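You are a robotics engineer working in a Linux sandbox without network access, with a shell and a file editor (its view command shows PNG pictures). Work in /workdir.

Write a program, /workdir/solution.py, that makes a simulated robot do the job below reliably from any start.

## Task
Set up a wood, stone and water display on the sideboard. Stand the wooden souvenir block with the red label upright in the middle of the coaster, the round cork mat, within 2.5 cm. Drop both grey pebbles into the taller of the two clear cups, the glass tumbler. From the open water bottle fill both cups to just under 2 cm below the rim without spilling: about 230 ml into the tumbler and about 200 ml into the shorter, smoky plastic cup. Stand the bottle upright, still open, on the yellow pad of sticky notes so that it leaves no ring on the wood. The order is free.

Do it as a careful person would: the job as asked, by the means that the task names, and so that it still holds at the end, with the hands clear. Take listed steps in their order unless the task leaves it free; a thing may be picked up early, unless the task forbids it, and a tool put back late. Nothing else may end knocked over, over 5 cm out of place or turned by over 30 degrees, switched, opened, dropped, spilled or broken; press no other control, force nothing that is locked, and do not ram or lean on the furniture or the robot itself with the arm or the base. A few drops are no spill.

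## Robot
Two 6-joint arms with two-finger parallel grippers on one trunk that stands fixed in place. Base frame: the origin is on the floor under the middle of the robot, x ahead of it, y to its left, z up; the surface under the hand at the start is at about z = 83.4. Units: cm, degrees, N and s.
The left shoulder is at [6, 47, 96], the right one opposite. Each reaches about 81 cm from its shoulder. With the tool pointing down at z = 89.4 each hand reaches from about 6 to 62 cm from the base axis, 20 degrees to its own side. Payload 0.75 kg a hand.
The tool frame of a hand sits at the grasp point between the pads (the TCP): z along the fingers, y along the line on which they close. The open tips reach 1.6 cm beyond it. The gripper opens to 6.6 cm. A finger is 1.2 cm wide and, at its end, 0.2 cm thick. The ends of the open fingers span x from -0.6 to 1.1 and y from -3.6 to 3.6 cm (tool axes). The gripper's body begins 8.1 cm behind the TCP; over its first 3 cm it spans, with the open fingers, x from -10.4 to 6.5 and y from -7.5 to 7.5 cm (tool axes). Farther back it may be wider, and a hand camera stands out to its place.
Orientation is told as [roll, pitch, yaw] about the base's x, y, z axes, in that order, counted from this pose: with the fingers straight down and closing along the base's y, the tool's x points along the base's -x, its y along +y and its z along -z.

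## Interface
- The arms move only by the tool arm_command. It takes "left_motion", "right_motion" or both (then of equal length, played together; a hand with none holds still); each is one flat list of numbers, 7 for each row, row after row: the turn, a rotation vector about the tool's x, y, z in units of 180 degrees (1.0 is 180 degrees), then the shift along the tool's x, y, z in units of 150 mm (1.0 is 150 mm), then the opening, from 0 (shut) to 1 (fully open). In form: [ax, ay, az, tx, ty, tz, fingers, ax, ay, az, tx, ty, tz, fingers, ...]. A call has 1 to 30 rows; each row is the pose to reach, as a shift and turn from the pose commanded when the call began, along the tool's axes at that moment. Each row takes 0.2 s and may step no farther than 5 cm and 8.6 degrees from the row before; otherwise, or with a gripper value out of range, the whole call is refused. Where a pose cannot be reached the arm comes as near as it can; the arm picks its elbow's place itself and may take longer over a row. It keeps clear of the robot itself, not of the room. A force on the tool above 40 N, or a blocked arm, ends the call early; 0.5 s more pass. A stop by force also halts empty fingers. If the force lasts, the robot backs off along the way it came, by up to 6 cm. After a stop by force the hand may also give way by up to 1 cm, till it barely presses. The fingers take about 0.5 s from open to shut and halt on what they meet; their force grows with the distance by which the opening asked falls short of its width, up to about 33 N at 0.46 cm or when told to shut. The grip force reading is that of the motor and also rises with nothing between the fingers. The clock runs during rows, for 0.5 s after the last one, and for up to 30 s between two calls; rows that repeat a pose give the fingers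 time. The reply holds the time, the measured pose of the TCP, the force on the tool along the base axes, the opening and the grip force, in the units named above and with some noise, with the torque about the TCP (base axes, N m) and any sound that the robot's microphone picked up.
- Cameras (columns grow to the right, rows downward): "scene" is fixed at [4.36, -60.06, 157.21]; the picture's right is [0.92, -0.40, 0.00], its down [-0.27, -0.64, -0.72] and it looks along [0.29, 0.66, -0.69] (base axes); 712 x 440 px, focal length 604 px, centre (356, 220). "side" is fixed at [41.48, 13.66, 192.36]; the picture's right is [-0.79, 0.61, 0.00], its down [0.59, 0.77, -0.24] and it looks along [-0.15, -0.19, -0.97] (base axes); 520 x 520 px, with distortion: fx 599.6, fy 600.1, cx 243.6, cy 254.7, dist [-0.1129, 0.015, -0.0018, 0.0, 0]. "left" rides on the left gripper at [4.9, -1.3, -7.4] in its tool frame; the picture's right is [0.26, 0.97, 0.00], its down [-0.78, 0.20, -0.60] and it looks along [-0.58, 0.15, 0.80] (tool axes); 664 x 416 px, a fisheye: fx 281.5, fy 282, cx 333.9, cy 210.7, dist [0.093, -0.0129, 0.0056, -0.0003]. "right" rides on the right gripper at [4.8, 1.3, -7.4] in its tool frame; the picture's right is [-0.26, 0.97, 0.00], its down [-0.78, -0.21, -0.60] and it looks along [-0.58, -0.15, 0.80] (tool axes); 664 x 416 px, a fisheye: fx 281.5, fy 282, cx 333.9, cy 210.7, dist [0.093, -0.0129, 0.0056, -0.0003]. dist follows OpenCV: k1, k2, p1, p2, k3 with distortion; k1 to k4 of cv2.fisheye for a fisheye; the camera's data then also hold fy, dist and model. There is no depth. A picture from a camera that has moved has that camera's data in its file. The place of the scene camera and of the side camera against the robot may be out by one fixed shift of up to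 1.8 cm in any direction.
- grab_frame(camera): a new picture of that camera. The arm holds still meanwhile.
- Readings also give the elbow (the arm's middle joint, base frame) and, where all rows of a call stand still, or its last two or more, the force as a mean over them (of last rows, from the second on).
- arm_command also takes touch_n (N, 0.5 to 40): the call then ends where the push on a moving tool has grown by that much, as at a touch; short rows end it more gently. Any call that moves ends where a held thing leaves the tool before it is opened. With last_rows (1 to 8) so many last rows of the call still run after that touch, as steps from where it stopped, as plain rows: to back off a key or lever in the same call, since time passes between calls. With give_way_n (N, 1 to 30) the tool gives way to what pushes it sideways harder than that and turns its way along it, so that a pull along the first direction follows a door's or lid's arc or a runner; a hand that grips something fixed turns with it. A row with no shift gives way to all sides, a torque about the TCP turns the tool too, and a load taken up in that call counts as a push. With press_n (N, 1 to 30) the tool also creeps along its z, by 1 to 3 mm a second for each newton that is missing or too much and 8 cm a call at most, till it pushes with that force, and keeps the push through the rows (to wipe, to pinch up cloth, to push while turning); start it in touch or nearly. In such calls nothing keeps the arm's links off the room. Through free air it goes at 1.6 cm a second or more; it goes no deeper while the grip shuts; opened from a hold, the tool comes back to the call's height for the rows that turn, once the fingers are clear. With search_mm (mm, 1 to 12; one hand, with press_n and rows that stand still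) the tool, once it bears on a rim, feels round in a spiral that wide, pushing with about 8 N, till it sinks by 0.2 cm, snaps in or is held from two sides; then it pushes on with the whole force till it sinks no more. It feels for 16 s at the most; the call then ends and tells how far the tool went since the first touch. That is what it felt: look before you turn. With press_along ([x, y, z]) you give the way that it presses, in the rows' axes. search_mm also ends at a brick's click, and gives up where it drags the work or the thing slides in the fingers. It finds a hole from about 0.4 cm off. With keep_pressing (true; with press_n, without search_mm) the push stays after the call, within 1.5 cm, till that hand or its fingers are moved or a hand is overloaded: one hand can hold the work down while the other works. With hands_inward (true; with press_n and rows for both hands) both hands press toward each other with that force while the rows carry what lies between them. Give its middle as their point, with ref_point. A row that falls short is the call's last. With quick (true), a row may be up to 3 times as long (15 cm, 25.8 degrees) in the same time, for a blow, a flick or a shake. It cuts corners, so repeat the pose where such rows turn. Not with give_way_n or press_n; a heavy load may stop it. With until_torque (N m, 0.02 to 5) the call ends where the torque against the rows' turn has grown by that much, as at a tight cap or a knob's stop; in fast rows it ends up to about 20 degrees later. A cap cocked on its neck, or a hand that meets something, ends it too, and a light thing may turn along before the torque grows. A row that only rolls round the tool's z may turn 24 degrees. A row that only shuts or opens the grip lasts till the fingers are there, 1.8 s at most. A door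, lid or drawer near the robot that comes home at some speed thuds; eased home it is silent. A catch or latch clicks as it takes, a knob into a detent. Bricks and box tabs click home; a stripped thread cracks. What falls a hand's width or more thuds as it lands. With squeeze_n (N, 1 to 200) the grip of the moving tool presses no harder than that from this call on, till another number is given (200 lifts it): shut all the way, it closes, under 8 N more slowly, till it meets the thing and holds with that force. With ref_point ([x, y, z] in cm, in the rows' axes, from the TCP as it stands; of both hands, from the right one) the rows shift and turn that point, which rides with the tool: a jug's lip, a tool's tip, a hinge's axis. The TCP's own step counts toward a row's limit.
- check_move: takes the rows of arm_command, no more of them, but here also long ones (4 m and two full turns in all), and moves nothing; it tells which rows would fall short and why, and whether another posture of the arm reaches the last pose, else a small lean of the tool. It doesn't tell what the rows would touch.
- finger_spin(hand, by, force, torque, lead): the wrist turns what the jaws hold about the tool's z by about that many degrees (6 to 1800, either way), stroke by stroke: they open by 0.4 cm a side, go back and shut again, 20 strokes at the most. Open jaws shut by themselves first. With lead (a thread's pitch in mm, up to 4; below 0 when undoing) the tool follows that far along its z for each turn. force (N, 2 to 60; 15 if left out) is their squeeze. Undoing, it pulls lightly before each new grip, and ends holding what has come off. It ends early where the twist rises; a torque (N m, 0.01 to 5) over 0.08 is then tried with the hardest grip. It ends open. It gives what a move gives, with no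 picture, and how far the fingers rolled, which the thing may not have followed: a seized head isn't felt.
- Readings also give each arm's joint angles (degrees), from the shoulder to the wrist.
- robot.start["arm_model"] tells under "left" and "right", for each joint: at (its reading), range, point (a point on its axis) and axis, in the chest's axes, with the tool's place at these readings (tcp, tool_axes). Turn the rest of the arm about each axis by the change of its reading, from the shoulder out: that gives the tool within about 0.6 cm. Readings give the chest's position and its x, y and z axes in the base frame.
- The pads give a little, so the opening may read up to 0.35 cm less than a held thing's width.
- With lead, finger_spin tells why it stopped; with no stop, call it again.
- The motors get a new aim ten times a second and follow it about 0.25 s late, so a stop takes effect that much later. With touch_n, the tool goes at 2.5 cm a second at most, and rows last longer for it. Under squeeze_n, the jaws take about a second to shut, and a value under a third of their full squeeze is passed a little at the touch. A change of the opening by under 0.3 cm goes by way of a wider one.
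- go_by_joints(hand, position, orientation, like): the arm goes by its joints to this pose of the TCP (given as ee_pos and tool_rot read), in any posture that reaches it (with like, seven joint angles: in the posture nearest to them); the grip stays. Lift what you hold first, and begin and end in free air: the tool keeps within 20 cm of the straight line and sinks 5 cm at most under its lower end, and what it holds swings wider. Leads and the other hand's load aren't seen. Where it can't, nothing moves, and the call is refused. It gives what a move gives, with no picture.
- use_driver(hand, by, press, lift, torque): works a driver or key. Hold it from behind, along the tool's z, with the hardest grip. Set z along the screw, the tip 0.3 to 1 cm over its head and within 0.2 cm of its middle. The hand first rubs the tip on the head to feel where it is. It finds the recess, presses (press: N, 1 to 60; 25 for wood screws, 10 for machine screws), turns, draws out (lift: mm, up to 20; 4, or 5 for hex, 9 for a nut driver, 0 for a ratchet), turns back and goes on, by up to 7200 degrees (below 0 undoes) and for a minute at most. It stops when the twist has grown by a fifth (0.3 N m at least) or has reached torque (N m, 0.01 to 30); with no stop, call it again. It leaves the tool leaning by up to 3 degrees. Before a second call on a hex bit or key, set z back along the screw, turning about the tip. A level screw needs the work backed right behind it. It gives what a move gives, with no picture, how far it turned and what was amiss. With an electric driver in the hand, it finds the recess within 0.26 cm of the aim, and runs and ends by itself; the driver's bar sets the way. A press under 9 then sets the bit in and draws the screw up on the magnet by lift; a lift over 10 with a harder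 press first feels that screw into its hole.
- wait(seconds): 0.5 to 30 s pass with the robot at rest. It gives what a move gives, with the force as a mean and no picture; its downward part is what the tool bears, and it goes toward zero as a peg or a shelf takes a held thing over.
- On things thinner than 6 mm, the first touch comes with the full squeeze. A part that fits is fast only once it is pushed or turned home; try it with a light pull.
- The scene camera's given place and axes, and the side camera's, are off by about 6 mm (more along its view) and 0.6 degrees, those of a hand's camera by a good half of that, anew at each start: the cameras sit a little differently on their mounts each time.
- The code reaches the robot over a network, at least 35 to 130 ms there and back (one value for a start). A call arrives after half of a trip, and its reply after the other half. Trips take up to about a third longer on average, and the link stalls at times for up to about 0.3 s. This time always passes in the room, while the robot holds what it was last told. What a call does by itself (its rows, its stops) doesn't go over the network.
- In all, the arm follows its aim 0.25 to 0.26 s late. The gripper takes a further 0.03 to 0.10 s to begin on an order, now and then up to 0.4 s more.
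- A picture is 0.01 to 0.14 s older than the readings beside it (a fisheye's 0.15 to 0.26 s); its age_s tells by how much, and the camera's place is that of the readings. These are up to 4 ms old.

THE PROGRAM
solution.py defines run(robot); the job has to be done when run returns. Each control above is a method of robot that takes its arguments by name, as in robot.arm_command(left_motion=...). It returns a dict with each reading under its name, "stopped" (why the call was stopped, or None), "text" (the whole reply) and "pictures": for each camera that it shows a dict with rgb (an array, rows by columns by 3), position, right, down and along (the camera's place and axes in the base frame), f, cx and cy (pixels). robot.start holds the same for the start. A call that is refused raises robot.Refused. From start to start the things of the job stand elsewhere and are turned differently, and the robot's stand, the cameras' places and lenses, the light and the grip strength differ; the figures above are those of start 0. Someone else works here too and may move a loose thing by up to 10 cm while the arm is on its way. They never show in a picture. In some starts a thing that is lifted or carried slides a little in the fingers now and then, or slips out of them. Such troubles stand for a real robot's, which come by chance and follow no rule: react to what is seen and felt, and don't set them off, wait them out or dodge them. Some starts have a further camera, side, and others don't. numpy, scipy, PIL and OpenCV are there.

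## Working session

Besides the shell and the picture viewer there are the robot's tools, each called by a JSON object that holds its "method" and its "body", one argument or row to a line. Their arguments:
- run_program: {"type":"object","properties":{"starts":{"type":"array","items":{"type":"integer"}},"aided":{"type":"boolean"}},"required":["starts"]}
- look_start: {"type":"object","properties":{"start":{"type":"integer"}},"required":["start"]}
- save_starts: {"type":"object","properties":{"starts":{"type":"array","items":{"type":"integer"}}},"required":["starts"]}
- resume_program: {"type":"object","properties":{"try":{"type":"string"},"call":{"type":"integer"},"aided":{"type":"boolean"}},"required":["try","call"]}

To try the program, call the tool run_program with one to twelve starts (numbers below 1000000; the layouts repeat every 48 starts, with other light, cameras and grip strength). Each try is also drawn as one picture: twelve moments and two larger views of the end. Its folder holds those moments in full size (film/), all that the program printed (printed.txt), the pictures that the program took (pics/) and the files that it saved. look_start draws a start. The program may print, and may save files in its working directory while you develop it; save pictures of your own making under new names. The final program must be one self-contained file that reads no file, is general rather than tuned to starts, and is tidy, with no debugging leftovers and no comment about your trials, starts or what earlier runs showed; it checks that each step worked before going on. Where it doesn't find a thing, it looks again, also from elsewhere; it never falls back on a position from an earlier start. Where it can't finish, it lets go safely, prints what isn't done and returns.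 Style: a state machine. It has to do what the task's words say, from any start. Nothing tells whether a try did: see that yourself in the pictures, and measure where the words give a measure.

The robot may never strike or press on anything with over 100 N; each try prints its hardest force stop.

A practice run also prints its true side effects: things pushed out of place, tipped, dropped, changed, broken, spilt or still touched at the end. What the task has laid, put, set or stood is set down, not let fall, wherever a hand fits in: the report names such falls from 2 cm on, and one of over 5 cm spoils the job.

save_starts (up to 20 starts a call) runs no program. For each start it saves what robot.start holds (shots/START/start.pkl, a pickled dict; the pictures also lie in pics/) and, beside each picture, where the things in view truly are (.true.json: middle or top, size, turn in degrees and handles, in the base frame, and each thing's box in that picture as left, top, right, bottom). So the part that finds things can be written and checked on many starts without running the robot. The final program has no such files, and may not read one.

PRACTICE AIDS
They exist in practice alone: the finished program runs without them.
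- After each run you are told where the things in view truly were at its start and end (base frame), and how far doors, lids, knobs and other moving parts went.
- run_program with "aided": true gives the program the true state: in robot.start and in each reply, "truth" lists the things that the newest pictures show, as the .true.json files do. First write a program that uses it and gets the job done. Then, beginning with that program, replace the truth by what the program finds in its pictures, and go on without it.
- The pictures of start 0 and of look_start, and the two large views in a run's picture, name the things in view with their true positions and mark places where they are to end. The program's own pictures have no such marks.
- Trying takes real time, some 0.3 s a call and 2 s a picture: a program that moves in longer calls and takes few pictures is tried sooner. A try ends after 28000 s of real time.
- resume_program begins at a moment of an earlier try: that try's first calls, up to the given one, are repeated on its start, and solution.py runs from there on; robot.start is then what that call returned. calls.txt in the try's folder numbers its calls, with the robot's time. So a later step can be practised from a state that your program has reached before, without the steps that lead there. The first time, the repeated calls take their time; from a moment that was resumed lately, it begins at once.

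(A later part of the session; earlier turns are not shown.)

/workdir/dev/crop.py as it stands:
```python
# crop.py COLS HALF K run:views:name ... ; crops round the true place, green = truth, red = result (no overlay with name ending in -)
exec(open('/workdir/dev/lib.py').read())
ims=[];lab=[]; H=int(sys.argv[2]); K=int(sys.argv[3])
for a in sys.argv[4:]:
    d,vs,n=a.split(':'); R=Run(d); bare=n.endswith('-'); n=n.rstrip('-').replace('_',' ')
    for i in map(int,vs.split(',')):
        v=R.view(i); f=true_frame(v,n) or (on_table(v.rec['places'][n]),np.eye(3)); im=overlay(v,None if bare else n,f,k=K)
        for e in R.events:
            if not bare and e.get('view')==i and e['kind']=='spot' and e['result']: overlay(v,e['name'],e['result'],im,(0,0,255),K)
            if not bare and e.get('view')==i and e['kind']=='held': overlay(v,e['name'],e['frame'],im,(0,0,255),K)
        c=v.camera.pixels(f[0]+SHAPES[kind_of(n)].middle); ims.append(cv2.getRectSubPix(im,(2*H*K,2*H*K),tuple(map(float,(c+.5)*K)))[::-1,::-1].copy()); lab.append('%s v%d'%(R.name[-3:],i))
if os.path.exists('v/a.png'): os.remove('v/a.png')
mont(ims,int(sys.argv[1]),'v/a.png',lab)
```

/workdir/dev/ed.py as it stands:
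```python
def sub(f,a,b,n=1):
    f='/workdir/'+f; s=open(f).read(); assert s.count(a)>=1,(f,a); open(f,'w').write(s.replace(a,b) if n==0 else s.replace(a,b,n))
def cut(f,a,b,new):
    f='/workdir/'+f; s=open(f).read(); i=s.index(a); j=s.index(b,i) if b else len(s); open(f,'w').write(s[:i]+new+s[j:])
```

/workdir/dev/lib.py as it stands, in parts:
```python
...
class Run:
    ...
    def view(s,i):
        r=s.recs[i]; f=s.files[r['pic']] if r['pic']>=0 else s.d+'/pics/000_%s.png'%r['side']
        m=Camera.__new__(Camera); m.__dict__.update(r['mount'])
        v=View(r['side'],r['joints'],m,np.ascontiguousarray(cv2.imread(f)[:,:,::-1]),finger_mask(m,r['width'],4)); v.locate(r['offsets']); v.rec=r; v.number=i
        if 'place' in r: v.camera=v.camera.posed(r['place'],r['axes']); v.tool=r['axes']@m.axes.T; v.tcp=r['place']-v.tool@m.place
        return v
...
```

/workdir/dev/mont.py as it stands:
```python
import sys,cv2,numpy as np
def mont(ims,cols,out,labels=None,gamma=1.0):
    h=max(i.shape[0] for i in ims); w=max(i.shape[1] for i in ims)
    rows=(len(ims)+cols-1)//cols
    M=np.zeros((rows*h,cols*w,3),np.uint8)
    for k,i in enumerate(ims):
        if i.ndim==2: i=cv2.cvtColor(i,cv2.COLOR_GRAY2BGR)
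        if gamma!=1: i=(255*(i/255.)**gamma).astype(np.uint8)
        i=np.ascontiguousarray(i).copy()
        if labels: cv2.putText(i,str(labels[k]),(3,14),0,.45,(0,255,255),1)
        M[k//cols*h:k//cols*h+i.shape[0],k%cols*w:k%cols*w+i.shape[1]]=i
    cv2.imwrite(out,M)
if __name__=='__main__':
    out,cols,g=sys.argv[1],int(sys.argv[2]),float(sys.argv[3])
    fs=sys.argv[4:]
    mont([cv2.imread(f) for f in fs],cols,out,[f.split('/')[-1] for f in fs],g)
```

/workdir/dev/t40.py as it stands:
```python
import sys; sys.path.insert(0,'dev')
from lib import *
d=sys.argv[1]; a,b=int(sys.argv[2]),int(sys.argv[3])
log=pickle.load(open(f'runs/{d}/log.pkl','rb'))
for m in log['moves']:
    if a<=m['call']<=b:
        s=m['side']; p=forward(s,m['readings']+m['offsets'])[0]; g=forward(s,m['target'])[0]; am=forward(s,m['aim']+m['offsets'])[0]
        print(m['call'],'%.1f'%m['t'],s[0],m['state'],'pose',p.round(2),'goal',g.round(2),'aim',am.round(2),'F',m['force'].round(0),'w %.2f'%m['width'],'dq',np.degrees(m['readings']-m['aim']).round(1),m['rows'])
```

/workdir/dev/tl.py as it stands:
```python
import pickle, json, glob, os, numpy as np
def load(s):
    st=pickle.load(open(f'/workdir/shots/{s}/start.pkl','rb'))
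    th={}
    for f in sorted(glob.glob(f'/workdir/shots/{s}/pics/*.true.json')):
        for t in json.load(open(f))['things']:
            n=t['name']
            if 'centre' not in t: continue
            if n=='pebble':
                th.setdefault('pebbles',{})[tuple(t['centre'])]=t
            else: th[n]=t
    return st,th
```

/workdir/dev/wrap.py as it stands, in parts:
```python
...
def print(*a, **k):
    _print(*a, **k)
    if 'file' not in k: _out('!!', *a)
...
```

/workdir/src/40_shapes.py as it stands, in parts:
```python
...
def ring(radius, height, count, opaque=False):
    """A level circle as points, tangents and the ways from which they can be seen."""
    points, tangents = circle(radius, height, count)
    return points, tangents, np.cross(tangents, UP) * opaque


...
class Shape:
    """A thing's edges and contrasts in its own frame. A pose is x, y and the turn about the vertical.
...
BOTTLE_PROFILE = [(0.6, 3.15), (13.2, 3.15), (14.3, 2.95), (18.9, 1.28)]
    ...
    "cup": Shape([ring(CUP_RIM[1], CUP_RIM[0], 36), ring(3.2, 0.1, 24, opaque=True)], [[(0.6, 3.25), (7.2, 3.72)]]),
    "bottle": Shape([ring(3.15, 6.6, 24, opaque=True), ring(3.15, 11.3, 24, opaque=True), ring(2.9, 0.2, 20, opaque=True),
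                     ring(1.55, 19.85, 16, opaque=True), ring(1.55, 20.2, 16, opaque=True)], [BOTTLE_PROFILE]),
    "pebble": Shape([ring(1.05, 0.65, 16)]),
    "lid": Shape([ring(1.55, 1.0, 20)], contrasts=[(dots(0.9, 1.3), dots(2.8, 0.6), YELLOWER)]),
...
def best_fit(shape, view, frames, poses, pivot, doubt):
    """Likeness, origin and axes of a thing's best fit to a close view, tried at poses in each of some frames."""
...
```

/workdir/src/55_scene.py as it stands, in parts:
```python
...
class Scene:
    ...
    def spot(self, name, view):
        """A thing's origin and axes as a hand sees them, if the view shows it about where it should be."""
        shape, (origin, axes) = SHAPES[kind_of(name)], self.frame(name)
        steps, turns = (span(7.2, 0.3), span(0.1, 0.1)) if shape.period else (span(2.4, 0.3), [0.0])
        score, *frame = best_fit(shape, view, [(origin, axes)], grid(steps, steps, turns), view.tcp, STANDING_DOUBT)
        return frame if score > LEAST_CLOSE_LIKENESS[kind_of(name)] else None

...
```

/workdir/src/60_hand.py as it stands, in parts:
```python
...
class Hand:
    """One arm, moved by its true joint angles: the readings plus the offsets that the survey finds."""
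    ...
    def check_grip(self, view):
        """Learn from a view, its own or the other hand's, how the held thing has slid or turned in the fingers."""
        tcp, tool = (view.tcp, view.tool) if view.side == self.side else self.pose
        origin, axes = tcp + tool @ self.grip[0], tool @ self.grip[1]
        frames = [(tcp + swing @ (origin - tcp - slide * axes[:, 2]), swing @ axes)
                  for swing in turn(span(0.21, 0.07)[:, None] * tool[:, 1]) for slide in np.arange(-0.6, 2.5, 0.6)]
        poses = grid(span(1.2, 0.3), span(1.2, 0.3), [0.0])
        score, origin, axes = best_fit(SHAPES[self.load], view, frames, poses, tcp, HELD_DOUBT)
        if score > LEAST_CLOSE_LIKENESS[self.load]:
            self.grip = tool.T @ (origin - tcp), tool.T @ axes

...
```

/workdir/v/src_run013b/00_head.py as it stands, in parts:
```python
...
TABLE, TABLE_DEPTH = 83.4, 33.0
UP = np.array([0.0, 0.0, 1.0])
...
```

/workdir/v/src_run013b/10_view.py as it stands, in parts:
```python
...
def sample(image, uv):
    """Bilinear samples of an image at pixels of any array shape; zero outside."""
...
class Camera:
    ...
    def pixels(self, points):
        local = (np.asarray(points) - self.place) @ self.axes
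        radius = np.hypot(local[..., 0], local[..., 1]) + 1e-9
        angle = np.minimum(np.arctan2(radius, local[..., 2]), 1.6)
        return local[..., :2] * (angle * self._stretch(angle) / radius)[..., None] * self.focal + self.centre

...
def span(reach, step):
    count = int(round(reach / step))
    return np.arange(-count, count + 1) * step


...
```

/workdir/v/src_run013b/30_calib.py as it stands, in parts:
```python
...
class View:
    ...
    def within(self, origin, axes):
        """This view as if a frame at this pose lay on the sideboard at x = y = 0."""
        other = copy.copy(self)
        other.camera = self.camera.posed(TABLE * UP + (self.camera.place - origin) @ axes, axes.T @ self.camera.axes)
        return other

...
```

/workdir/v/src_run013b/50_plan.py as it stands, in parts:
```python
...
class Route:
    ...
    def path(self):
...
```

View /workdir/v/a.png

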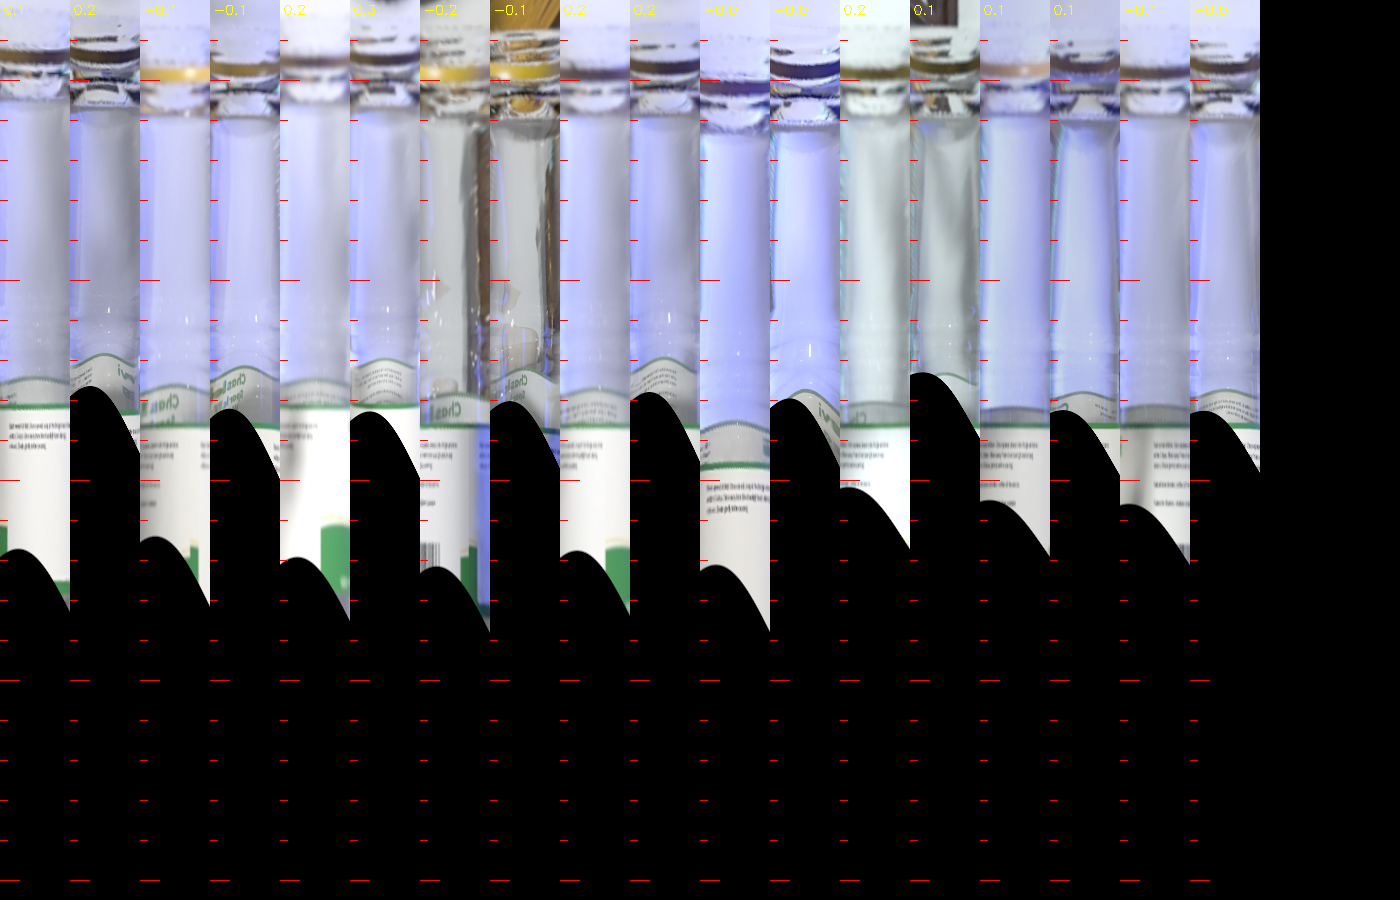

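```bash
cd /workdir; cat > dev/t50.py <<'E'
exec(open('/workdir/dev/lib.py').read())
ims=[];lab=[]
hs=np.arange(22,3.5,-0.02)
for d in sorted(glob.glob('runs/013*')):
    if not os.path.exists(d+'/log.pkl'): continue
    R=Run(d.split('/')[1])
    for e in [e for e in R.events if e['kind']=='held' and e['name']=='bottle'][1:4:2]:
            v=R.view(e['view']); h=Hand.__new__(Hand); h.side='right'; h.load='bottle'; h.grip=e['grip']; h.check_grip(v)
            o,a=v.tcp+v.tool@h.grip[0],v.tool@h.grip[1]; cam=v.within(o,a).camera; hd=np.arctan2(cam.place[1],cam.place[0])+np.linspace(-.95,.95,84)
            r=np.interp(hs,*zip(*BOTTLE_PROFILE)); P=np.stack([r[:,None]*np.cos(hd),r[:,None]*np.sin(hd),TABLE+hs[:,None]+0*hd],-1)
            im=sample(v.rgb[:,:,::-1].copy(),cam.pixels(P)); im=(255*(im/255.)**.6).astype(np.uint8)
            for h in range(4,22): im[int((22-h)/.02),:8 if h%5 else 20]=(0,0,255)
            ims.append(im); lab.append(R.name[-3:])
os.remove('v/a.png'); mont(ims,20,'v/a.png',lab)
E
python dev/t50.py
```

```text
(no output)
```

View /workdir/v/a.png

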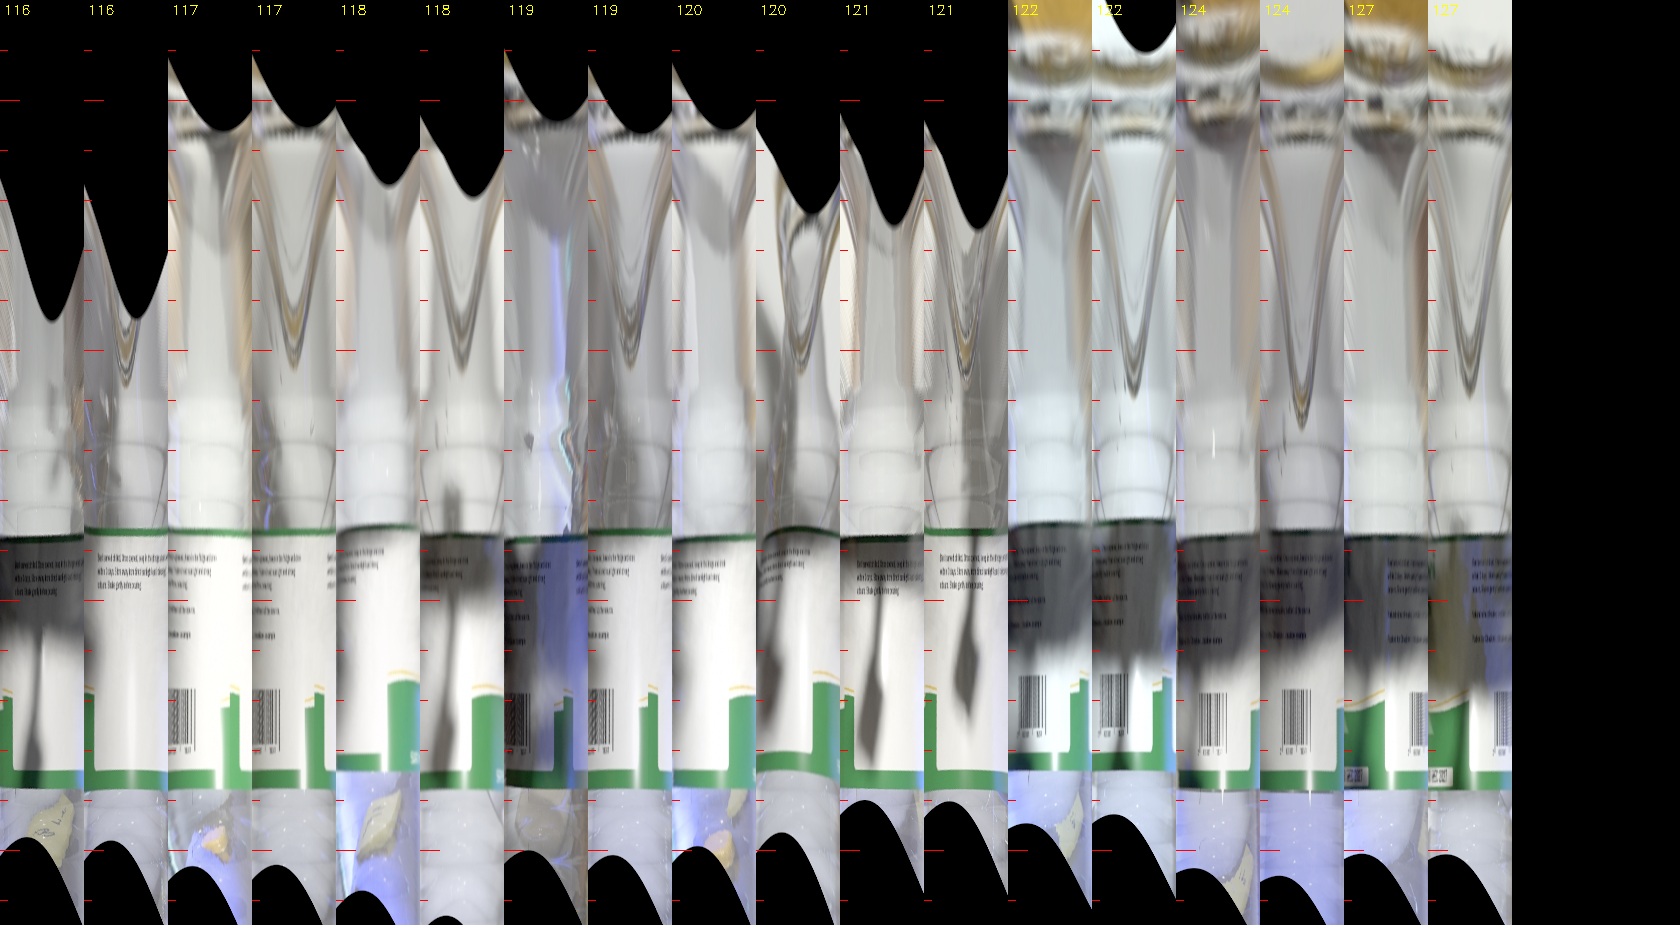

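```bash
cd /workdir; python - <<'E'
exec(open('/workdir/dev/ed.py').read())
cut('src/40_shapes.py','    "bottle": Shape(','    "pebble": Shape(','''    "bottle": Shape([ring(radius, height, count, opaque=True) for radius, height, count in (
        (2.9, 0.2, 20), (3.15, 6.22, 20), (3.15, 6.6, 16), (3.15, 11.35, 28), (1.55, 19.85, 16), (1.55, 20.2, 16))],
        [BOTTLE_PROFILE]),
''')
sub('src/55_scene.py',"        score, *frame = best_fit(shape, view, [(origin, axes)], grid","""        frames = [(origin + lift * UP, axes) for lift in (span(0.9, 0.3) if name == "bottle" else [0.0])]
        score, *frame = best_fit(shape, view, frames, grid""")
sub('src/60_hand.py',"np.arange(-0.6, 2.5, 0.6)","np.arange(-0.8, 2.5, 0.4)")
E
python dev/t49.py '013*' bottle 200 6 | awk 'NR%2' ; python dev/t48.py '013*' bottle 100
```

```text
116 v24 aim_b [0.61 0.61 0.53 0.5 ] chg [0.79 0.   0.51] [ 0.4 -3.6  0. ] tilt 3.3 2 err [ 0.09 -0.02  0.73]
116 v37 aim_b [0.58 0.58 0.57 0.45] chg [0.04 0.   0.  ] [ 0.  -0.2 -0. ] tilt 46.2 46 err [0.07 0.05 0.58]
116 v50 place [0.59 0.59 0.58 0.44] chg [-0.36  0.09  0.01] [ 0.3  1.4 -0. ] tilt 0.8 1 err [-0.   -0.14  0.67]
117 v26 aim_b [0.58 0.58 0.56 0.52] chg [-0.06  0.08 -0.  ] [ 0.3  0.  -0. ] tilt 44.9 45 err [ 0.42 -0.72 -0.05]
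117 v40 aim_b [0.56 0.54 0.49 0.48] chg [ 0.05 -0.02  0.01] [-0.1 -0.2  0. ] tilt 45.2 45 err [ 0.59 -0.89 -0.03]
117 v85 aim_b [0.54 0.53 0.5  0.46] chg [ 0.28 -0.14  0.  ] [-0.4 -0.9 -0. ] tilt 45.5 45 err [ 0.69 -0.95  0.11]
117 v119 aim_b [0.55 0.53 0.5  0.47] chg [ 0.17 -0.03 -0.  ] [-0.1 -0.5 -0. ] tilt 45.4 45 err [ 0.65 -0.87  0.04]
118 v24 aim_b [0.61 0.6  0.59 0.49] chg [ 0.92 -0.08  0.67] [-0.3 -1.9 -0. ] tilt 2.2 0 err [0.94 0.41 0.97]
118 v39 aim_b [0.59 0.59 0.57 0.57] chg [ 0.12 -0.05  0.02] [-0.1 -0.5  0. ] tilt 46.5 47 err [0.65 0.55 0.6 ]
118 v52 place [0.62 0.62 0.62 0.48] chg [ 0.05 -0.02  0.01] [-0.1 -0.2 -0. ] tilt 1.4 3 err [0.9  0.33 1.17]
119 v43 aim_b [0.59 0.58 0.57 0.43] chg [ 0.14 -0.12  0.05] [-0.6 -0.8 -0. ] tilt 45.0 45 err [-0.32  0.4   0.03]
119 v55 aim_b [0.57 0.55 0.55 0.53] chg [ 0.03 -0.07  0.  ] [-0.3 -0.1 -0. ] tilt 45.4 45 err [-0.19  0.28  0.11]
120 v24 aim_b [0.58 0.57 0.57 0.5 ] chg [ 0.74 -0.15  0.3 ] [-0.3 -3.4 -0.1] tilt 3.9 1 err [-0.39  0.29  0.46]
120 v37 aim_b [0.57 0.56 0.55 0.47] chg [ 0.39 -0.07  0.  ] [-0.1 -1.5 -0. ] tilt 46.2 47 err [-0.29  0.36  0.29]
120 v50 place [0.57 0.57 0.57 0.48] chg [ 0.55  0.02 -0.09] [ 0.1 -3.4  0. ] tilt 3.5 2 err [-0.41  0.14  0.51]
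121 v29 aim_b [0.61 0.6  0.58 0.55] chg [0.03 0.21 0.  ] [ 0.7 -0.2  0.1] tilt 44.4 44 err [-0.29  0.01 -0.4 ]
121 v42 aim_b [0.56 0.54 0.53 0.43] chg [-0.19 -0.06 -0.03] [-0.5  1.1  0. ] tilt 45.7 44 err [-0.15 -0.   -0.31]
122 v37 aim_b [0.61 0.6  0.59 0.53] chg [ 0.52 -0.12  0.34] [-0.3 -1.  -0. ] tilt 1.2 0 err [0.43 0.14 0.25]
122 v50 aim_b [0.64 0.64 0.49 0.48] chg [0.35 0.   0.08] [ 0.1 -2.   0. ] tilt 46.6 46 err [0.5  0.04 0.28]
122 v63 place [0.61 0.6  0.49 0.47] chg [ 0.06 -0.03  0.01] [-0.2 -0.3  0. ] tilt 0.7 1 err [0.45 0.5  0.21]
124 v29 aim_b [0.64 0.64 0.63 0.51] chg [-0.07  0.15 -0.01] [ 0.5  0.3 -0. ] tilt 44.5 45 err [-0.29  0.21  0.36]
124 v42 aim_b [0.67 0.66 0.65 0.51] chg [ 0.1  -0.06  0.02] [-0.3 -0.4  0. ] tilt 44.7 45 err [-0.09  0.36  0.61]
127 v24 aim_b [0.63 0.63 0.59 0.58] chg [ 0.49 -0.14  0.27] [-0.2 -1.4 -0. ] tilt 0.8 1 err [-0.46 -0.47  0.19]
127 v40 aim_b [0.61 0.6  0.57 0.55] chg [ 0.26 -0.03  0.06] [-0.2 -1.3 -0. ] tilt 47.3 47 err [-0.33 -0.29  0.11]
127 v54 place [0.61 0.59 0.55 0.52] chg [-0.04 -0.03 -0.01] [-0.1  0.2 -0. ] tilt 0.6 0 err [-0.32 -0.55  0.09]
116 bottle v22 pick_bottle rng 22 [0.61 0.59 0.56 0.46 0.42] err [-0.19  0.17  0.48] was [-0.22  0.2   0.06] 0.2s
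116 bottle v23 pick_bottle rng 17 [0.6  0.48 0.37 0.37 0.32] err [0.06 0.03 0.49] was [-0.03  0.09  0.2 ] 0.2s
117 bottle v22 pick_bottle rng 23 [0.58 0.58 0.52 0.46 0.31] err [-0.08 -0.95 -0.15] was [-0.13 -0.83 -0.13] 0.2s
117 bottle v23 pick_bottle rng 17 [0.57 0.46 0.45 0.44 0.4 ] err [-0.01 -1.   -0.09] was [ 0.05 -0.99 -0.07] 0.2s
118 bottle v22 pick_bottle rng 22 [0.58 0.58 0.55 0.52 0.3 ] err [0.36 0.48 0.62] was [0.24 0.52 0.24] 0.2s
118 bottle v23 pick_bottle rng 17 [0.61 0.61 0.58 0.37 0.37] err [0.73 0.5  0.69] was [0.47 0.62 0.32] 0.2s
119 bottle v39 pick_bottle rng 22 [0.61 0.6  0.55 0.42 0.35] err [-0.67 -0.04 -0.24] was [-0.63  0.06 -0.21] 0.2s
119 bottle v40 pick_bottle rng 17 [0.52 0.49 0.47 0.42 0.39] err [-0.44  0.16 -0.27] was [-0.44  0.14 -0.13] 0.2s
120 bottle v22 pick_bottle rng 23 [0.6  0.57 0.56 0.52 0.49] err [-0.79  0.39  0.13] was [-0.68  0.38  0.16] 0.2s
120 bottle v23 pick_bottle rng 18 [0.6  0.55 0.54 0.44 0.43] err [-0.5   0.32  0.23] was [-0.41  0.35  0.2 ] 0.2s
121 bottle v25 pick_bottle rng 22 [0.61 0.59 0.55 0.54 0.42] err [-0.67  0.16 -0.71] was [ 0.42 -0.16 -0.  ] 0.2s
121 bottle v26 pick_bottle rng 17 [0.57 0.57 0.49 0.42 0.42] err [-0.75 -0.   -0.8 ] was [ 0.27 -0.11 -0.02] 0.2s
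122 bottle v35 pick_bottle rng 21 [0.62 0.62 0.52 0.51 0.42] err [-0.11  0.07  0.14] was [-0.05  0.06  0.18] 0.2s
122 bottle v36 pick_bottle rng 16 [0.54 0.52 0.46 0.46 0.34] err [0.33 0.1  0.25] was [0.14 0.1  0.06] 0.2s
124 bottle v25 pick_bottle rng 21 [0.62 0.62 0.53 0.52 0.48] err [-0.52  0.2   0.03] was [-0.44  0.16  0.05] 0.2s
124 bottle v26 pick_bottle rng 16 [0.58 0.57 0.52 0.46 0.41] err [-0.42 -0.08  0.08] was [-0.28  0.06  0.1 ] 0.2s
127 bottle v22 pick_bottle rng 22 [0.59 0.59 0.53 0.51 0.48] err [-0.94 -0.54 -0.1 ] was [-0.86 -0.53 -0.07] 0.2s
127 bottle v23 pick_bottle rng 16 [0.59 0.55 0.52 0.45 0.34] err [-0.65 -0.38 -0.06] was [-0.69 -0.38 -0.02] 0.2s
```

```bash
cd /workdir; for s in 119 122; do echo "--- $s"; sed -n '2,3p' runs/013_start$s/dev.txt | cut -c10-200; sed -n '/== pick_pebble/,/== pick_bottle/p' runs/013_start$s/dev.txt | grep -v -E "choice|release" | cut -c1-170 | head -48; done; grep -h "inside" runs/013*/dev.txt | awk '{printf "%s ", $5}'
```

```text
--- 119
     wall 0.63@[ 57.8 -25. ] coaster 0.86[-0.6 -0.1] block 0.63[-0.3  0.1] trophy 0.55[-0.9 -0.4] chest 0.59[-0.4 -0.2] bottle 0.73[-0.4  0.2] tumbler 0.59[-0.4  0.1] cup 0.5
    6[-0.2  0. ] pad 0.80[-0.4  0.1] lid 0.73[-0.6 -0.1] pebble 1 0.76[-0.4 -0. ] pebble 2 0.45[-0.4 -0. ] lamp 0.53@[ 50.8 -52.7]
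 71 153.4 == pick_pebble pebble 1
 76 164.2    spot pebble 1 v16 right range 16 scores [0.75 0.75 0.06] err [-0.44  0.18  0.12] yaw -0 tilt 0.1
 85 175.0    touch_down right err [ 0.03  0.01 -0.01] 0.2deg F [ 7.  4. 11.] w 4.60 above [ 0.03  0.01 -0.04]
 86 177.8 !! Trouble: the fingers found no hold on the pebble 1.
 86 177.8 == recover pebble 1
 89 183.4 == pick_pebble pebble 1
 92 186.1    TRUTH MOVED pebble2.0 [47.7, -24.9, 84.1] -> [53.0, -30.8, 84.1] tilt 0
 92 186.1    spot pebble 1 v17 right range 16 scores [-0.08  0.14  0.14] NONE
 92 186.1 !! Trouble: the pebble 1 is not where it was.
 92 186.1 == recover pebble 1
100 202.3    refind pebble 1 [18, 19]  0.59[ 52.8 -30.7   0. ] 0.32[ 38.  -17.8   0. ] 0.26[ 47.9 -19.    0. ]; -> [ 52.81 -30.72   0.  ] truth [ 53.  -30.8  83.4]
100 202.3 == pick_pebble pebble 1
104 212.2    spot pebble 1 v20 right range 17 scores [0.74 0.74 0.05] err [-0.28  0.15  0.04] yaw 0 tilt 0.0
114 223.8    touch_down right err [ 0.3   0.08 -0.07] 0.9deg F [-2. -2.  3.] w 4.54 above [0.3  0.08 0.24]
116 227.1    grasp right err [-0.02  0.43 -0.14] 0.2deg F [-2.  0.  4.] w 2.06
117 228.9 == drop_pebble pebble 1
120 236.1    spot tumbler v21 right range 22 scores [0.57 0.61 0.19] err [-0.26  0.02 -0.03] yaw 0 tilt 0.2
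129 249.6 == check_pebble pebble 1
131 250.6    TRUTH MOVED pebble2.0 [30.5, -9.7, 96.7] -> [29.1, -10.3, 85.3] tilt 166
131 250.6    spot tumbler v22 right range 22 scores [0.63 0.63 0.14] err [-0.25  0.03 -0.25] yaw -0 tilt 0.2
131 250.6    inside v22 1
131 250.6 == pick_pebble pebble 2
135 259.4    spot pebble 2 v23 right range 17 scores [0.57 0.57 0.21] err [-0.51 -0.03  0.16] yaw 0 tilt 0.1
143 269.3    touch_down right err [ 0.11 -0.01 -0.03] 0.4deg F [ 1.  2. 10.] w 4.56 above [ 0.11 -0.01 -0.06]
145 272.4    grasp right err [-0.02 -0.06 -0.05] 0.2deg F [-2. -4.  7.] w 2.23
146 274.2 == drop_pebble pebble 2
149 279.0    spot tumbler v24 right range 24 scores [0.62 0.63 0.23] err [-0.25  0.1  -0.2 ] yaw 0 tilt 0.2
153 287.0 == check_pebble pebble 2
155 288.0    TRUTH MOVED pebble3.0 [30.7, -9.7, 98.1] -> [32.4, -10.0, 85.7] tilt 79
155 288.0    TRUTH MOVED pebble2.0 [29.1, -10.3, 85.3] -> [28.6, -10.6, 85.3] tilt 166
155 288.0    spot tumbler v25 right range 22 scores [0.68 0.68 0.14] err [-0.19  0.07 -0.19] yaw 0 tilt 0.3
155 288.0    inside v25 1
165 303.4    refind pebble 2 [26, 27, 28]  0.38[ 36.7 -15.9   0. ] 0.34[ 18.5 -10.8   0. ] 0.29[18.7 -7.3  0. ]; -> [ 36.65 -15.9    0.  ] truth [ 32.4 -10.   84.1]
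165 303.4 !! Trouble: the pebble fell beside the tumbler.
165 303.4 == recover pebble 2
165 303.4 == pick_pebble pebble 2
171 318.7    spot pebble 2 v29 right range 18 scores [0.04 0.02 0.19] NONE
171 318.7 !! Trouble: the pebble 2 is not where it was.
171 318.7 == recover pebble 2
179 334.3    refind pebble 2 [30, 31]  0.27[ 29.8 -21.6   0. ] 0.25[ 26.8 -23.5   0. ]; -> [ 29.75 -21.6    0.  ] truth [ 28.6 -10.6  84.3]
179 334.3 == pick_pebble pebble 2
183 340.4    spot pebble 2 v32 right range 18 scores [0.06 0.2  0.16] NONE
183 340.4 !! Trouble: the pebble 2 is not where it was.
183 340.4 == recover pebble 2
191 353.4    refind pebble 2 [33, 34]  0.29[ 25.7 -25.9   0. ] 0.24[ 23.8 -20.7   0. ] 0.23[ 19.1 -21.    0. ]; -> [ 25.7  -25.95   0.  ] truth [ 28.6 -10.6  84.3]
191 353.4 == pick_pebble pebble 2
196 366.5    spot pebble 2 v35 right range 17 scores [0.05 0.15 0.04] NONE
196 366.5 !! Trouble: the pebble 2 is not where it was.
--- 122
     wall 0.66@[ 59.2 -25. ] coaster 0.85[-0.4  0.6] block 0.66[0.1 0.7] trophy 0.49[-0.1  0.7] chest 0.66[-0.1  0.7] bottle 0.72[0.6 0.7] tumbler 0.60[0.4 0.5] cup 0.58[0.6 
    1. ] pad 0.83[0.8 0.7] lid 0.74[1.  0.5] pebble 1 0.66[0.1 0.4] pebble 2 0.62[0.4 0.6] lamp 0.54@[ 50.2 -56. ]
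 77 100.4 == pick_pebble pebble 1
 82 111.8    spot pebble 1 v16 right range 18 scores [0.58 0.58 0.13] err [0.23 0.37 0.05] yaw 0 tilt 0.0
 94 158.9    touch_down right err [0.16 0.1  0.13] 0.7deg F [-10.  -4.   4.] w 4.56 above [0.16 0.1  0.19]
 96 161.8    grasp right err [ 0.15 -0.04  0.08] 0.2deg F [3. 1. 8.] w 1.97
 97 163.3 == drop_pebble pebble 1
100 167.6    spot tumbler v17 right range 23 scores [0.56 0.56 0.2 ] err [ 0.38  0.47 -0.26] yaw -0 tilt 0.2
104 174.2 == check_pebble pebble 1
106 175.0    TRUTH MOVED pebble3.0 [29.7, -19.3, 97.4] -> [29.0, -20.2, 85.3] tilt 0
106 175.0    spot tumbler v18 right range 22 scores [0.56 0.61 0.12] err [0.19 0.54 0.05] yaw 0 tilt 0.2
106 175.0    inside v18 0
116 188.9    refind pebble 1 [19, 20, 21]  0.38[ 18.4 -24.8   0. ] 0.35[ 24.5 -25.3   0. ] 0.35[ 26.2 -25.9   0. ]; -> [ 18.38 -24.83   0.  ] truth [ 29.  -20.2  84.6]
116 188.9 !! Trouble: the pebble fell beside the tumbler.
116 188.9 == recover pebble 1
116 188.9 == pick_pebble pebble 1
121 200.3    spot pebble 1 v22 right range 17 scores [-0.13  0.22  0.25] NONE
121 200.3 !! Trouble: the pebble 1 is not where it was.
121 200.3 == recover pebble 1
129 211.8    refind pebble 1 [23, 24]  0.31[ 28.6 -23.8   0. ] 0.28[ 29.2 -28.1   0. ] 0.28[ 18.5 -20.2   0. ]; -> [ 28.58 -23.78   0.  ] truth [ 29.  -20.2  84.6]
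129 211.8 == pick_pebble pebble 1
135 218.7    spot pebble 1 v25 right range 18 scores [-0.08  0.29  0.25] NONE
135 218.7 !! Trouble: the pebble 1 is not where it was.
135 218.7 == recover pebble 1
145 235.0    refind pebble 1 [26, 27]  0.27[ 19.  -16.7   0. ] 0.26[ 20.8 -19.    0. ] 0.24[ 25.1 -26.    0. ]; -> [ 18.98 -16.73   0.  ] truth [ 29.  -20.2  84.6]
145 235.0 == pick_pebble pebble 1
149 239.1    spot pebble 1 v28 right range 17 scores [-0.03  0.2   0.2 ] NONE
149 239.1 !! Trouble: the pebble 1 is not where it was.
149 239.1 == recover pebble 1
157 249.9    refind pebble 1 [29, 30]  0.34[ 29.6 -10.    0. ] 0.30[ 24.5 -26.9   0. ] 0.27[22.7 -9.4  0. ]; -> [29.63 -9.98  0.  ] truth [ 29.  -20.2  84.6]
157 249.9 == pick_pebble pebble 1
161 257.7    spot pebble 1 v31 right range 17 scores [0.15 0.17 0.07] NONE
161 257.7 !! Trouble: the pebble 1 is not where it was.
161 257.7 == recover pebble 1
162 260.3 == pick_pebble pebble 2
165 265.0    spot pebble 2 v32 right range 16 scores [0.77 0.77 0.24] err [0.38 0.5  0.12] yaw 0 tilt 0.0
173 272.7    touch_down right err [-0.05 -0.1  -0.1 ] 0.4deg F [-4. -2.  9.] w 4.60 above [-0.05 -0.1  -0.11]
175 276.1    grasp right err [-0.04 -0.05 -0.02] 0.2deg F [-7. -5.  7.] w 2.18
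176 277.7 == drop_pebble pebble 2
179 282.1    spot tumbler v33 right range 23 scores [0.6  0.6  0.12] err [ 0.44  0.5  -0.28] yaw 0 tilt 0.2
183 288.8 == check_pebble pebble 2
185 289.5    TRUTH MOVED pebble3.0 [29.0, -20.2, 85.3] -> [28.7, -20.5, 85.3] tilt 0
185 289.5    TRUTH MOVED pebble2.0 [30.0, -19.4, 97.3] -> [30.1, -17.3, 85.3] tilt 164
185 289.5    spot tumbler v34 right range 22 scores [0.57 0.58 0.22] err [ 0.46  0.44 -0.29] yaw -0 tilt 0.1
185 289.5    inside v34 2
185 289.5 == pick_bottle tumbler
1 2 1 2 1 2 1 1 1 2 1 2 0 2 1 2 1 2 
```

```bash
cd /workdir; ls runs/013_start119 runs/013_start119/film; cat runs/013_start119/printed.txt | head; sed -n '76,92p' runs/013_start119/calls.txt | cut -c1-200; python dev/t40.py 013_start119 76 90 2>&1 | head -30
```

```text
runs/013_start119:
calls.txt
dev.txt
film
film.png
log.pkl
pics
printed.txt
solution.py

runs/013_start119/film:
00_0s.png
01_24s.png
02_41s.png
03_124s.png
04_158s.png
05_189s.png
06_236s.png
07_278s.png
08_344s.png
09_431s.png
10_504s.png
11_594s.png
Trouble: the fingers found no hold on the pebble 1.
Trouble: the pebble 1 is not where it was.
Trouble: the pebble fell beside the tumbler.
Trouble: the pebble 2 is not where it was.
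Trouble: the pebble 2 is not where it was.
Trouble: the pebble 2 is not where it was.
Trouble: the pebble 2 is not where it was.
Not done: drop the other pebble into the tumbler.
76 164.5 s grab_frame
77 166.6 s arm_command
78 167.6 s arm_command
79 169.2 s arm_command
80 170.2 s arm_command
81 171.1 s arm_command
82 172.1 s arm_command
83 173.1 s arm_command
84 174.1 s arm_command
85 175.0 s arm_command
86 177.8 s arm_command
87 180.0 s arm_command
88 181.6 s arm_command
89 183.4 s arm_command
90 185.1 s arm_command
91 186.1 s arm_command
92 186.3 s grab_frame
77 166.6 r pick_pebble pose [ 47.76 -24.31  89.27] goal [ 47.54 -24.36  88.62] aim [ 47.54 -24.36  88.62] F [4. 3. 6.] w 4.62 dq [-0.1 -0.4 -0.6  0.2  0.4 -0. ] 5
78 167.6 r pick_pebble pose [ 47.54 -24.3   88.73] goal [ 47.54 -24.36  88.62] aim [ 47.36 -24.41  88.11] F [5. 2. 6.] w 4.62 dq [-0.1 -0.5 -0.5  0.4  0.3 -0. ] 1
79 169.2 r pick_pebble pose [ 47.51 -24.35  86.44] goal [ 47.54 -24.36  86.32] aim [ 47.33 -24.42  85.82] F [5. 3. 6.] w 4.62 dq [-0.1 -0.6 -0.2  0.3  0.1 -0.1] 4
80 170.2 r pick_pebble pose [ 47.53 -24.34  86.02] goal [ 47.54 -24.36  85.92] aim [ 47.33 -24.43  85.39] F [5. 2. 6.] w 4.62 dq [-0.2 -0.7 -0.2  0.4  0.  -0.2] 1
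81 171.1 r pick_pebble pose [ 47.46 -24.35  85.52] goal [ 47.54 -24.36  85.52] aim [ 47.33 -24.44  84.96] F [-2. -1.  4.] w 4.62 dq [-0.2 -0.5 -0.4  0.5  0.4 -0.2] 1
82 172.1 r pick_pebble pose [ 47.53 -24.34  85.19] goal [ 47.54 -24.36  85.12] aim [ 47.35 -24.45  84.56] F [3. 2. 5.] w 4.62 dq [-0.2 -0.4 -0.6  0.5  0.7 -0.2] 1
83 173.1 r pick_pebble pose [ 47.53 -24.29  85.06] goal [ 47.54 -24.36  84.72] aim [ 47.35 -24.45  84.14] F [ 8.  4. 16.] w 4.57 dq [-0.1 -0.6 -0.8  0.4  1.1  0. ] 1
84 174.1 r pick_pebble pose [ 47.53 -24.28  85.05] goal [ 47.54 -24.36  84.47] aim [ 47.35 -24.48  83.79] F [ 7.  3. 19.] w 4.57 dq [-0.1 -1.  -0.9  0.5  1.4  0.1] 1
85 175.0 r pick_pebble pose [ 47.57 -24.36  85.09] goal [ 47.54 -24.36  85.1 ] aim [ 47.36 -24.48  84.42] F [ 7.  4. 11.] w 4.60 dq [-0.2 -0.6 -0.4  0.5  0.4 -0.3] 1
86 177.8 r pick_pebble pose [ 47.48 -24.28  85.13] goal [ 47.54 -24.36  85.1 ] aim [ 47.36 -24.48  84.42] F [-2. -1.  7.] w 0.01 dq [-0.1 -0.7 -0.3  0.6  0.4 -0.4] 2
87 180.0 r recover pose [ 47.51 -24.26  85.13] goal [ 47.54 -24.36  85.1 ] aim [ 47.36 -24.48  84.42] F [6. 3. 3.] w 4.55 dq [-0.1 -0.7 -0.3  0.6  0.3 -0.3] 2
88 181.6 r recover pose [ 46.93 -24.69  86.26] goal [ 47.54 -24.36  88.62] aim [ 47.41 -24.45  87.93] F [-3. -1. -9.] w 4.55 dq [-0.1  1.7  0.6  0.3 -0.2 -0.3] 4
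89 183.4 r recover pose [ 47.11 -24.59  90.82] goal [ 47.54 -24.36  93.12] aim [ 47.48 -24.42  92.41] F [ -3.  -2. -10.] w 4.55 dq [-0.1  1.5  0.7  0.3 -0.2 -0.1] 5
90 185.1 r pick_pebble pose [ 47.1  -24.4   91.27] goal [ 47.54 -24.36  93.  ] aim [ 47.54 -24.36  93.  ] F [-2. -1. -9.] w 4.55 dq [ 0.1  1.7  0.7  0.4 -0.2 -0.1] 1
```

```bash
cd /workdir; python - <<'E'
exec(open('/workdir/dev/lib.py').read())
R=Run('013_start119')
for i in (5,16,17,18,20):
    print(i,[(t['centre'],t['yaw'],t['tilt'],t['size']) for t in R.recs[i]['truth'] if t['name']=='pebble' and 'centre' in t])
print(R.recs[16]['places'])
E
grep -A3 "pick_pebble pebble 1" runs/013_start119/dev.txt | head -4 | cut -c1-150; python dev/crop.py 4 100 2 013_start119:16,17,20:pebble_1- 013_start119:25:tumbler- 013_start122:18,34:tumbler- 013_start121:19,22:pebble_2-
```

```text
5 [([26.9, -19.5, 84.1], 71.0, 0, [2.8, 2.1, 1.3]), ([47.7, -24.9, 84.1], 8.0, 0, [2.0, 2.3, 1.3])]
16 [([26.9, -19.5, 84.1], 71.0, 0, [2.8, 2.1, 1.3]), ([47.7, -24.9, 84.1], 8.0, 0, [2.0, 2.3, 1.3])]
17 [([26.9, -19.5, 84.1], 71.0, 0, [2.8, 2.1, 1.3]), ([53.0, -30.8, 84.1], 22.0, 0, [2.0, 2.3, 1.3])]
18 [([26.9, -19.5, 84.1], 71.0, 0, [2.8, 2.1, 1.3]), ([53.0, -30.8, 84.1], 22.0, 0, [2.0, 2.3, 1.3])]
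20 [([26.9, -19.5, 84.1], 71.0, 0, [2.8, 2.1, 1.3]), ([53.0, -30.8, 84.1], 22.0, 0, [2.0, 2.3, 1.3])]
{'wall': array([ 57.75, -25.  ,   0.  ]), 'coaster': array([35.5 , 30.53,  0.  ]), 'block': array([35.8 , 30.82,  0.31]), 'trophy': array([49.1, 10. ,  0. ]), 'chest': array([50.3, 25.9,  0. ]), 'bottle': array([ 34.7 , -30.35,   0.  ]), 'tumbler': array([29.9 , -9.35,  0.  ]), 'cup': array([54.8, -7.7,  0. ]), 'pad': array([ 42.95, -16.1 ,  -0.09]), 'lid': array([ 46.4, -33.8,   0. ]), 'pebble 1': array([ 47.3 , -24.95,   0.  ]), 'pebble 2': array([ 26.45, -19.55,   0.  ]), 'lamp': array([ 50.75, -52.7 ,   0.  ])}
 71 153.4 == pick_pebble pebble 1
 71 153.4    choice grasp the pebble cost 1.2 [52.5 90.   0. ] q [ 28.  25.  79.   0.  75. -24.]
 76 164.2    spot pebble 1 v16 right range 16 scores [0.75 0.75 0.06] err [-0.44  0.18  0.12] yaw -0 tilt 0.1
 85 175.0    touch_down right err [ 0.03  0.01 -0.01] 0.2deg F [ 7.  4. 11.] w 4.60 above [ 0.03  0.01 -0.04]
```

View /workdir/v/a.png

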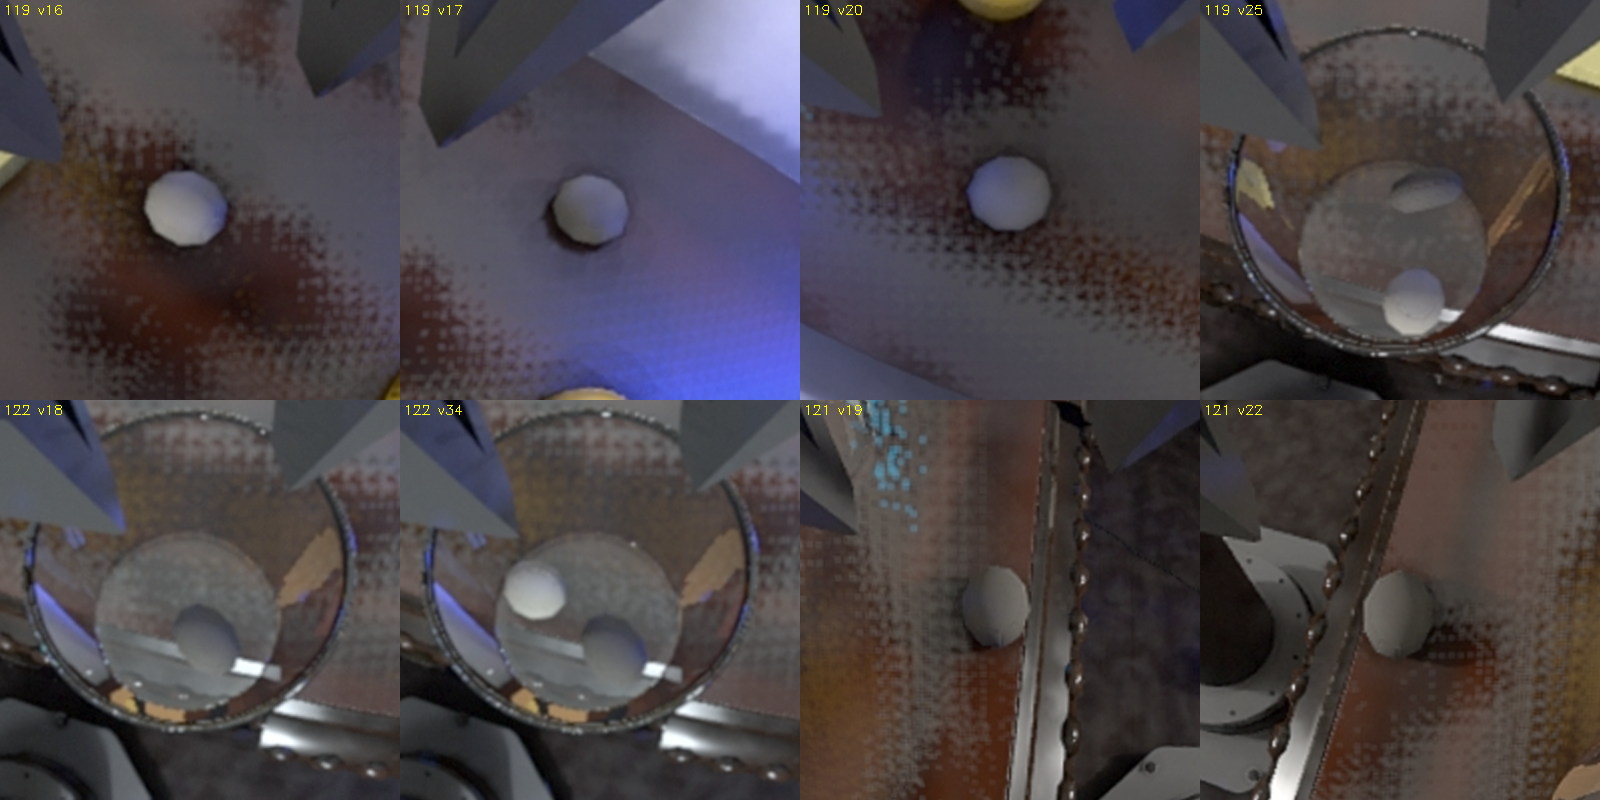

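```bash
cd /workdir; cat > solution.py <<'E'
def run(robot):
    r = robot.grab_frame(camera="right")
    print([(t["centre"], t["yaw"]) for t in r["truth"] if t["name"] == "pebble" and "centre" in t])
E
```

```text
(no output)
```

{"method": "resume_program", "body": {
  "try": "013_start119",
  "call": 78,
  "aided": true
}}

```text
start 119: the program ran to its end; ended at 168 s after 1 calls; force stops 0; side effects: none; picture: runs/014_start119/film.png
truly, at the start (base frame, cm): wooden souvenir block middle [31.1, 13.3, 89.7], turned -90.0 degrees; coaster top [36.2, 30.7, 84.0], turned -5.0 degrees; pebble middle [26.9, -19.5, 84.1], turned 71.0 degrees; tumbler middle [30.3, -9.4, 88.0], turned -100.0 degrees; pebble middle [47.7, -24.9, 84.1], turned 8.0 degrees; water bottle middle [35.1, -30.5, 94.1], turned 164.0 degrees; clear pen cup middle [55.0, -7.7, 87.2], turned 7.0 degrees; sticky notes middle [43.4, -16.2, 83.9], turned -5.0 degrees; model ship middle [45.2, 63.0, 103.6], turned -90.0 degrees; forest picture block middle [39.5, 54.7, 87.4], turned -90.0 degrees; camera middle [48.5, 21.7, 101.1], turned -90.0 degrees; keepsake chest lid middle [50.4, 26.1, 95.4], turned to -0.0 degrees (shut 0.0, open 92.0); coaster middle [36.2, 30.7, 83.7], turned -5.0 degrees; lid middle [47.0, -33.7, 84.1], turned -90.0 degrees; keepsake chest middle [50.7, 26.1, 89.0], turned -90.0 degrees; keepsake chest drawer middle [48.6, 26.1, 85.7], slid to 0.0 (shut 0.0, open 9.0)
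truly, at the end (base frame, cm): wooden souvenir block middle [36.1, 30.1, 90.3], turned -75.0 degrees; coaster top [36.3, 30.6, 84.0], turned -4.0 degrees; pebble middle [26.9, -19.5, 84.1], turned 71.0 degrees; tumbler middle [30.3, -9.4, 88.0], turned -100.0 degrees; pebble middle [53.0, -30.8, 84.1], turned 22.0 degrees; water bottle middle [35.1, -30.5, 94.1], turned 164.0 degrees; clear pen cup middle [55.0, -7.7, 87.2], turned 7.0 degrees; sticky notes middle [43.4, -16.2, 83.9], turned -5.0 degrees; lid middle [47.0, -33.7, 84.1], turned -90.0 degrees; model ship middle [45.2, 63.0, 103.6], turned -90.0 degrees; forest picture block middle [39.5, 54.7, 87.4], turned -90.0 degrees; brass trophy middle [50.0, 10.4, 93.1], turned -90.0 degrees; coaster middle [36.3, 30.6, 83.7], turned -4.0 degrees; camera middle [48.5, 21.7, 101.1], turned -90.0 degrees; keepsake chest lid middle [50.4, 26.1, 95.4], turned to -0.0 degrees (shut 0.0, open 92.0); sideboard drawer middle [39.1, 10.8, 73.6], slid to 0.0 (shut 0.0, open 19.5)
truly, parts that move: keepsake chest lid turns from 0 (shut) to 92 (open) degrees: -0 at the start, -0 to -0 on the way, -0 at the end; keepsake chest drawer slides from 0 (shut) to 90 (open) mm: 0 at the start, 0 to 0 on the way, 0 at the end; sideboard drawer slides from 0 (shut) to 195 (open) mm: 0 at the start, 0 to 0 on the way, 0 at the end
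[([26.9, -19.5, 84.1], 71.0), ([53.0, -30.8, 84.1], 22.0)]
```

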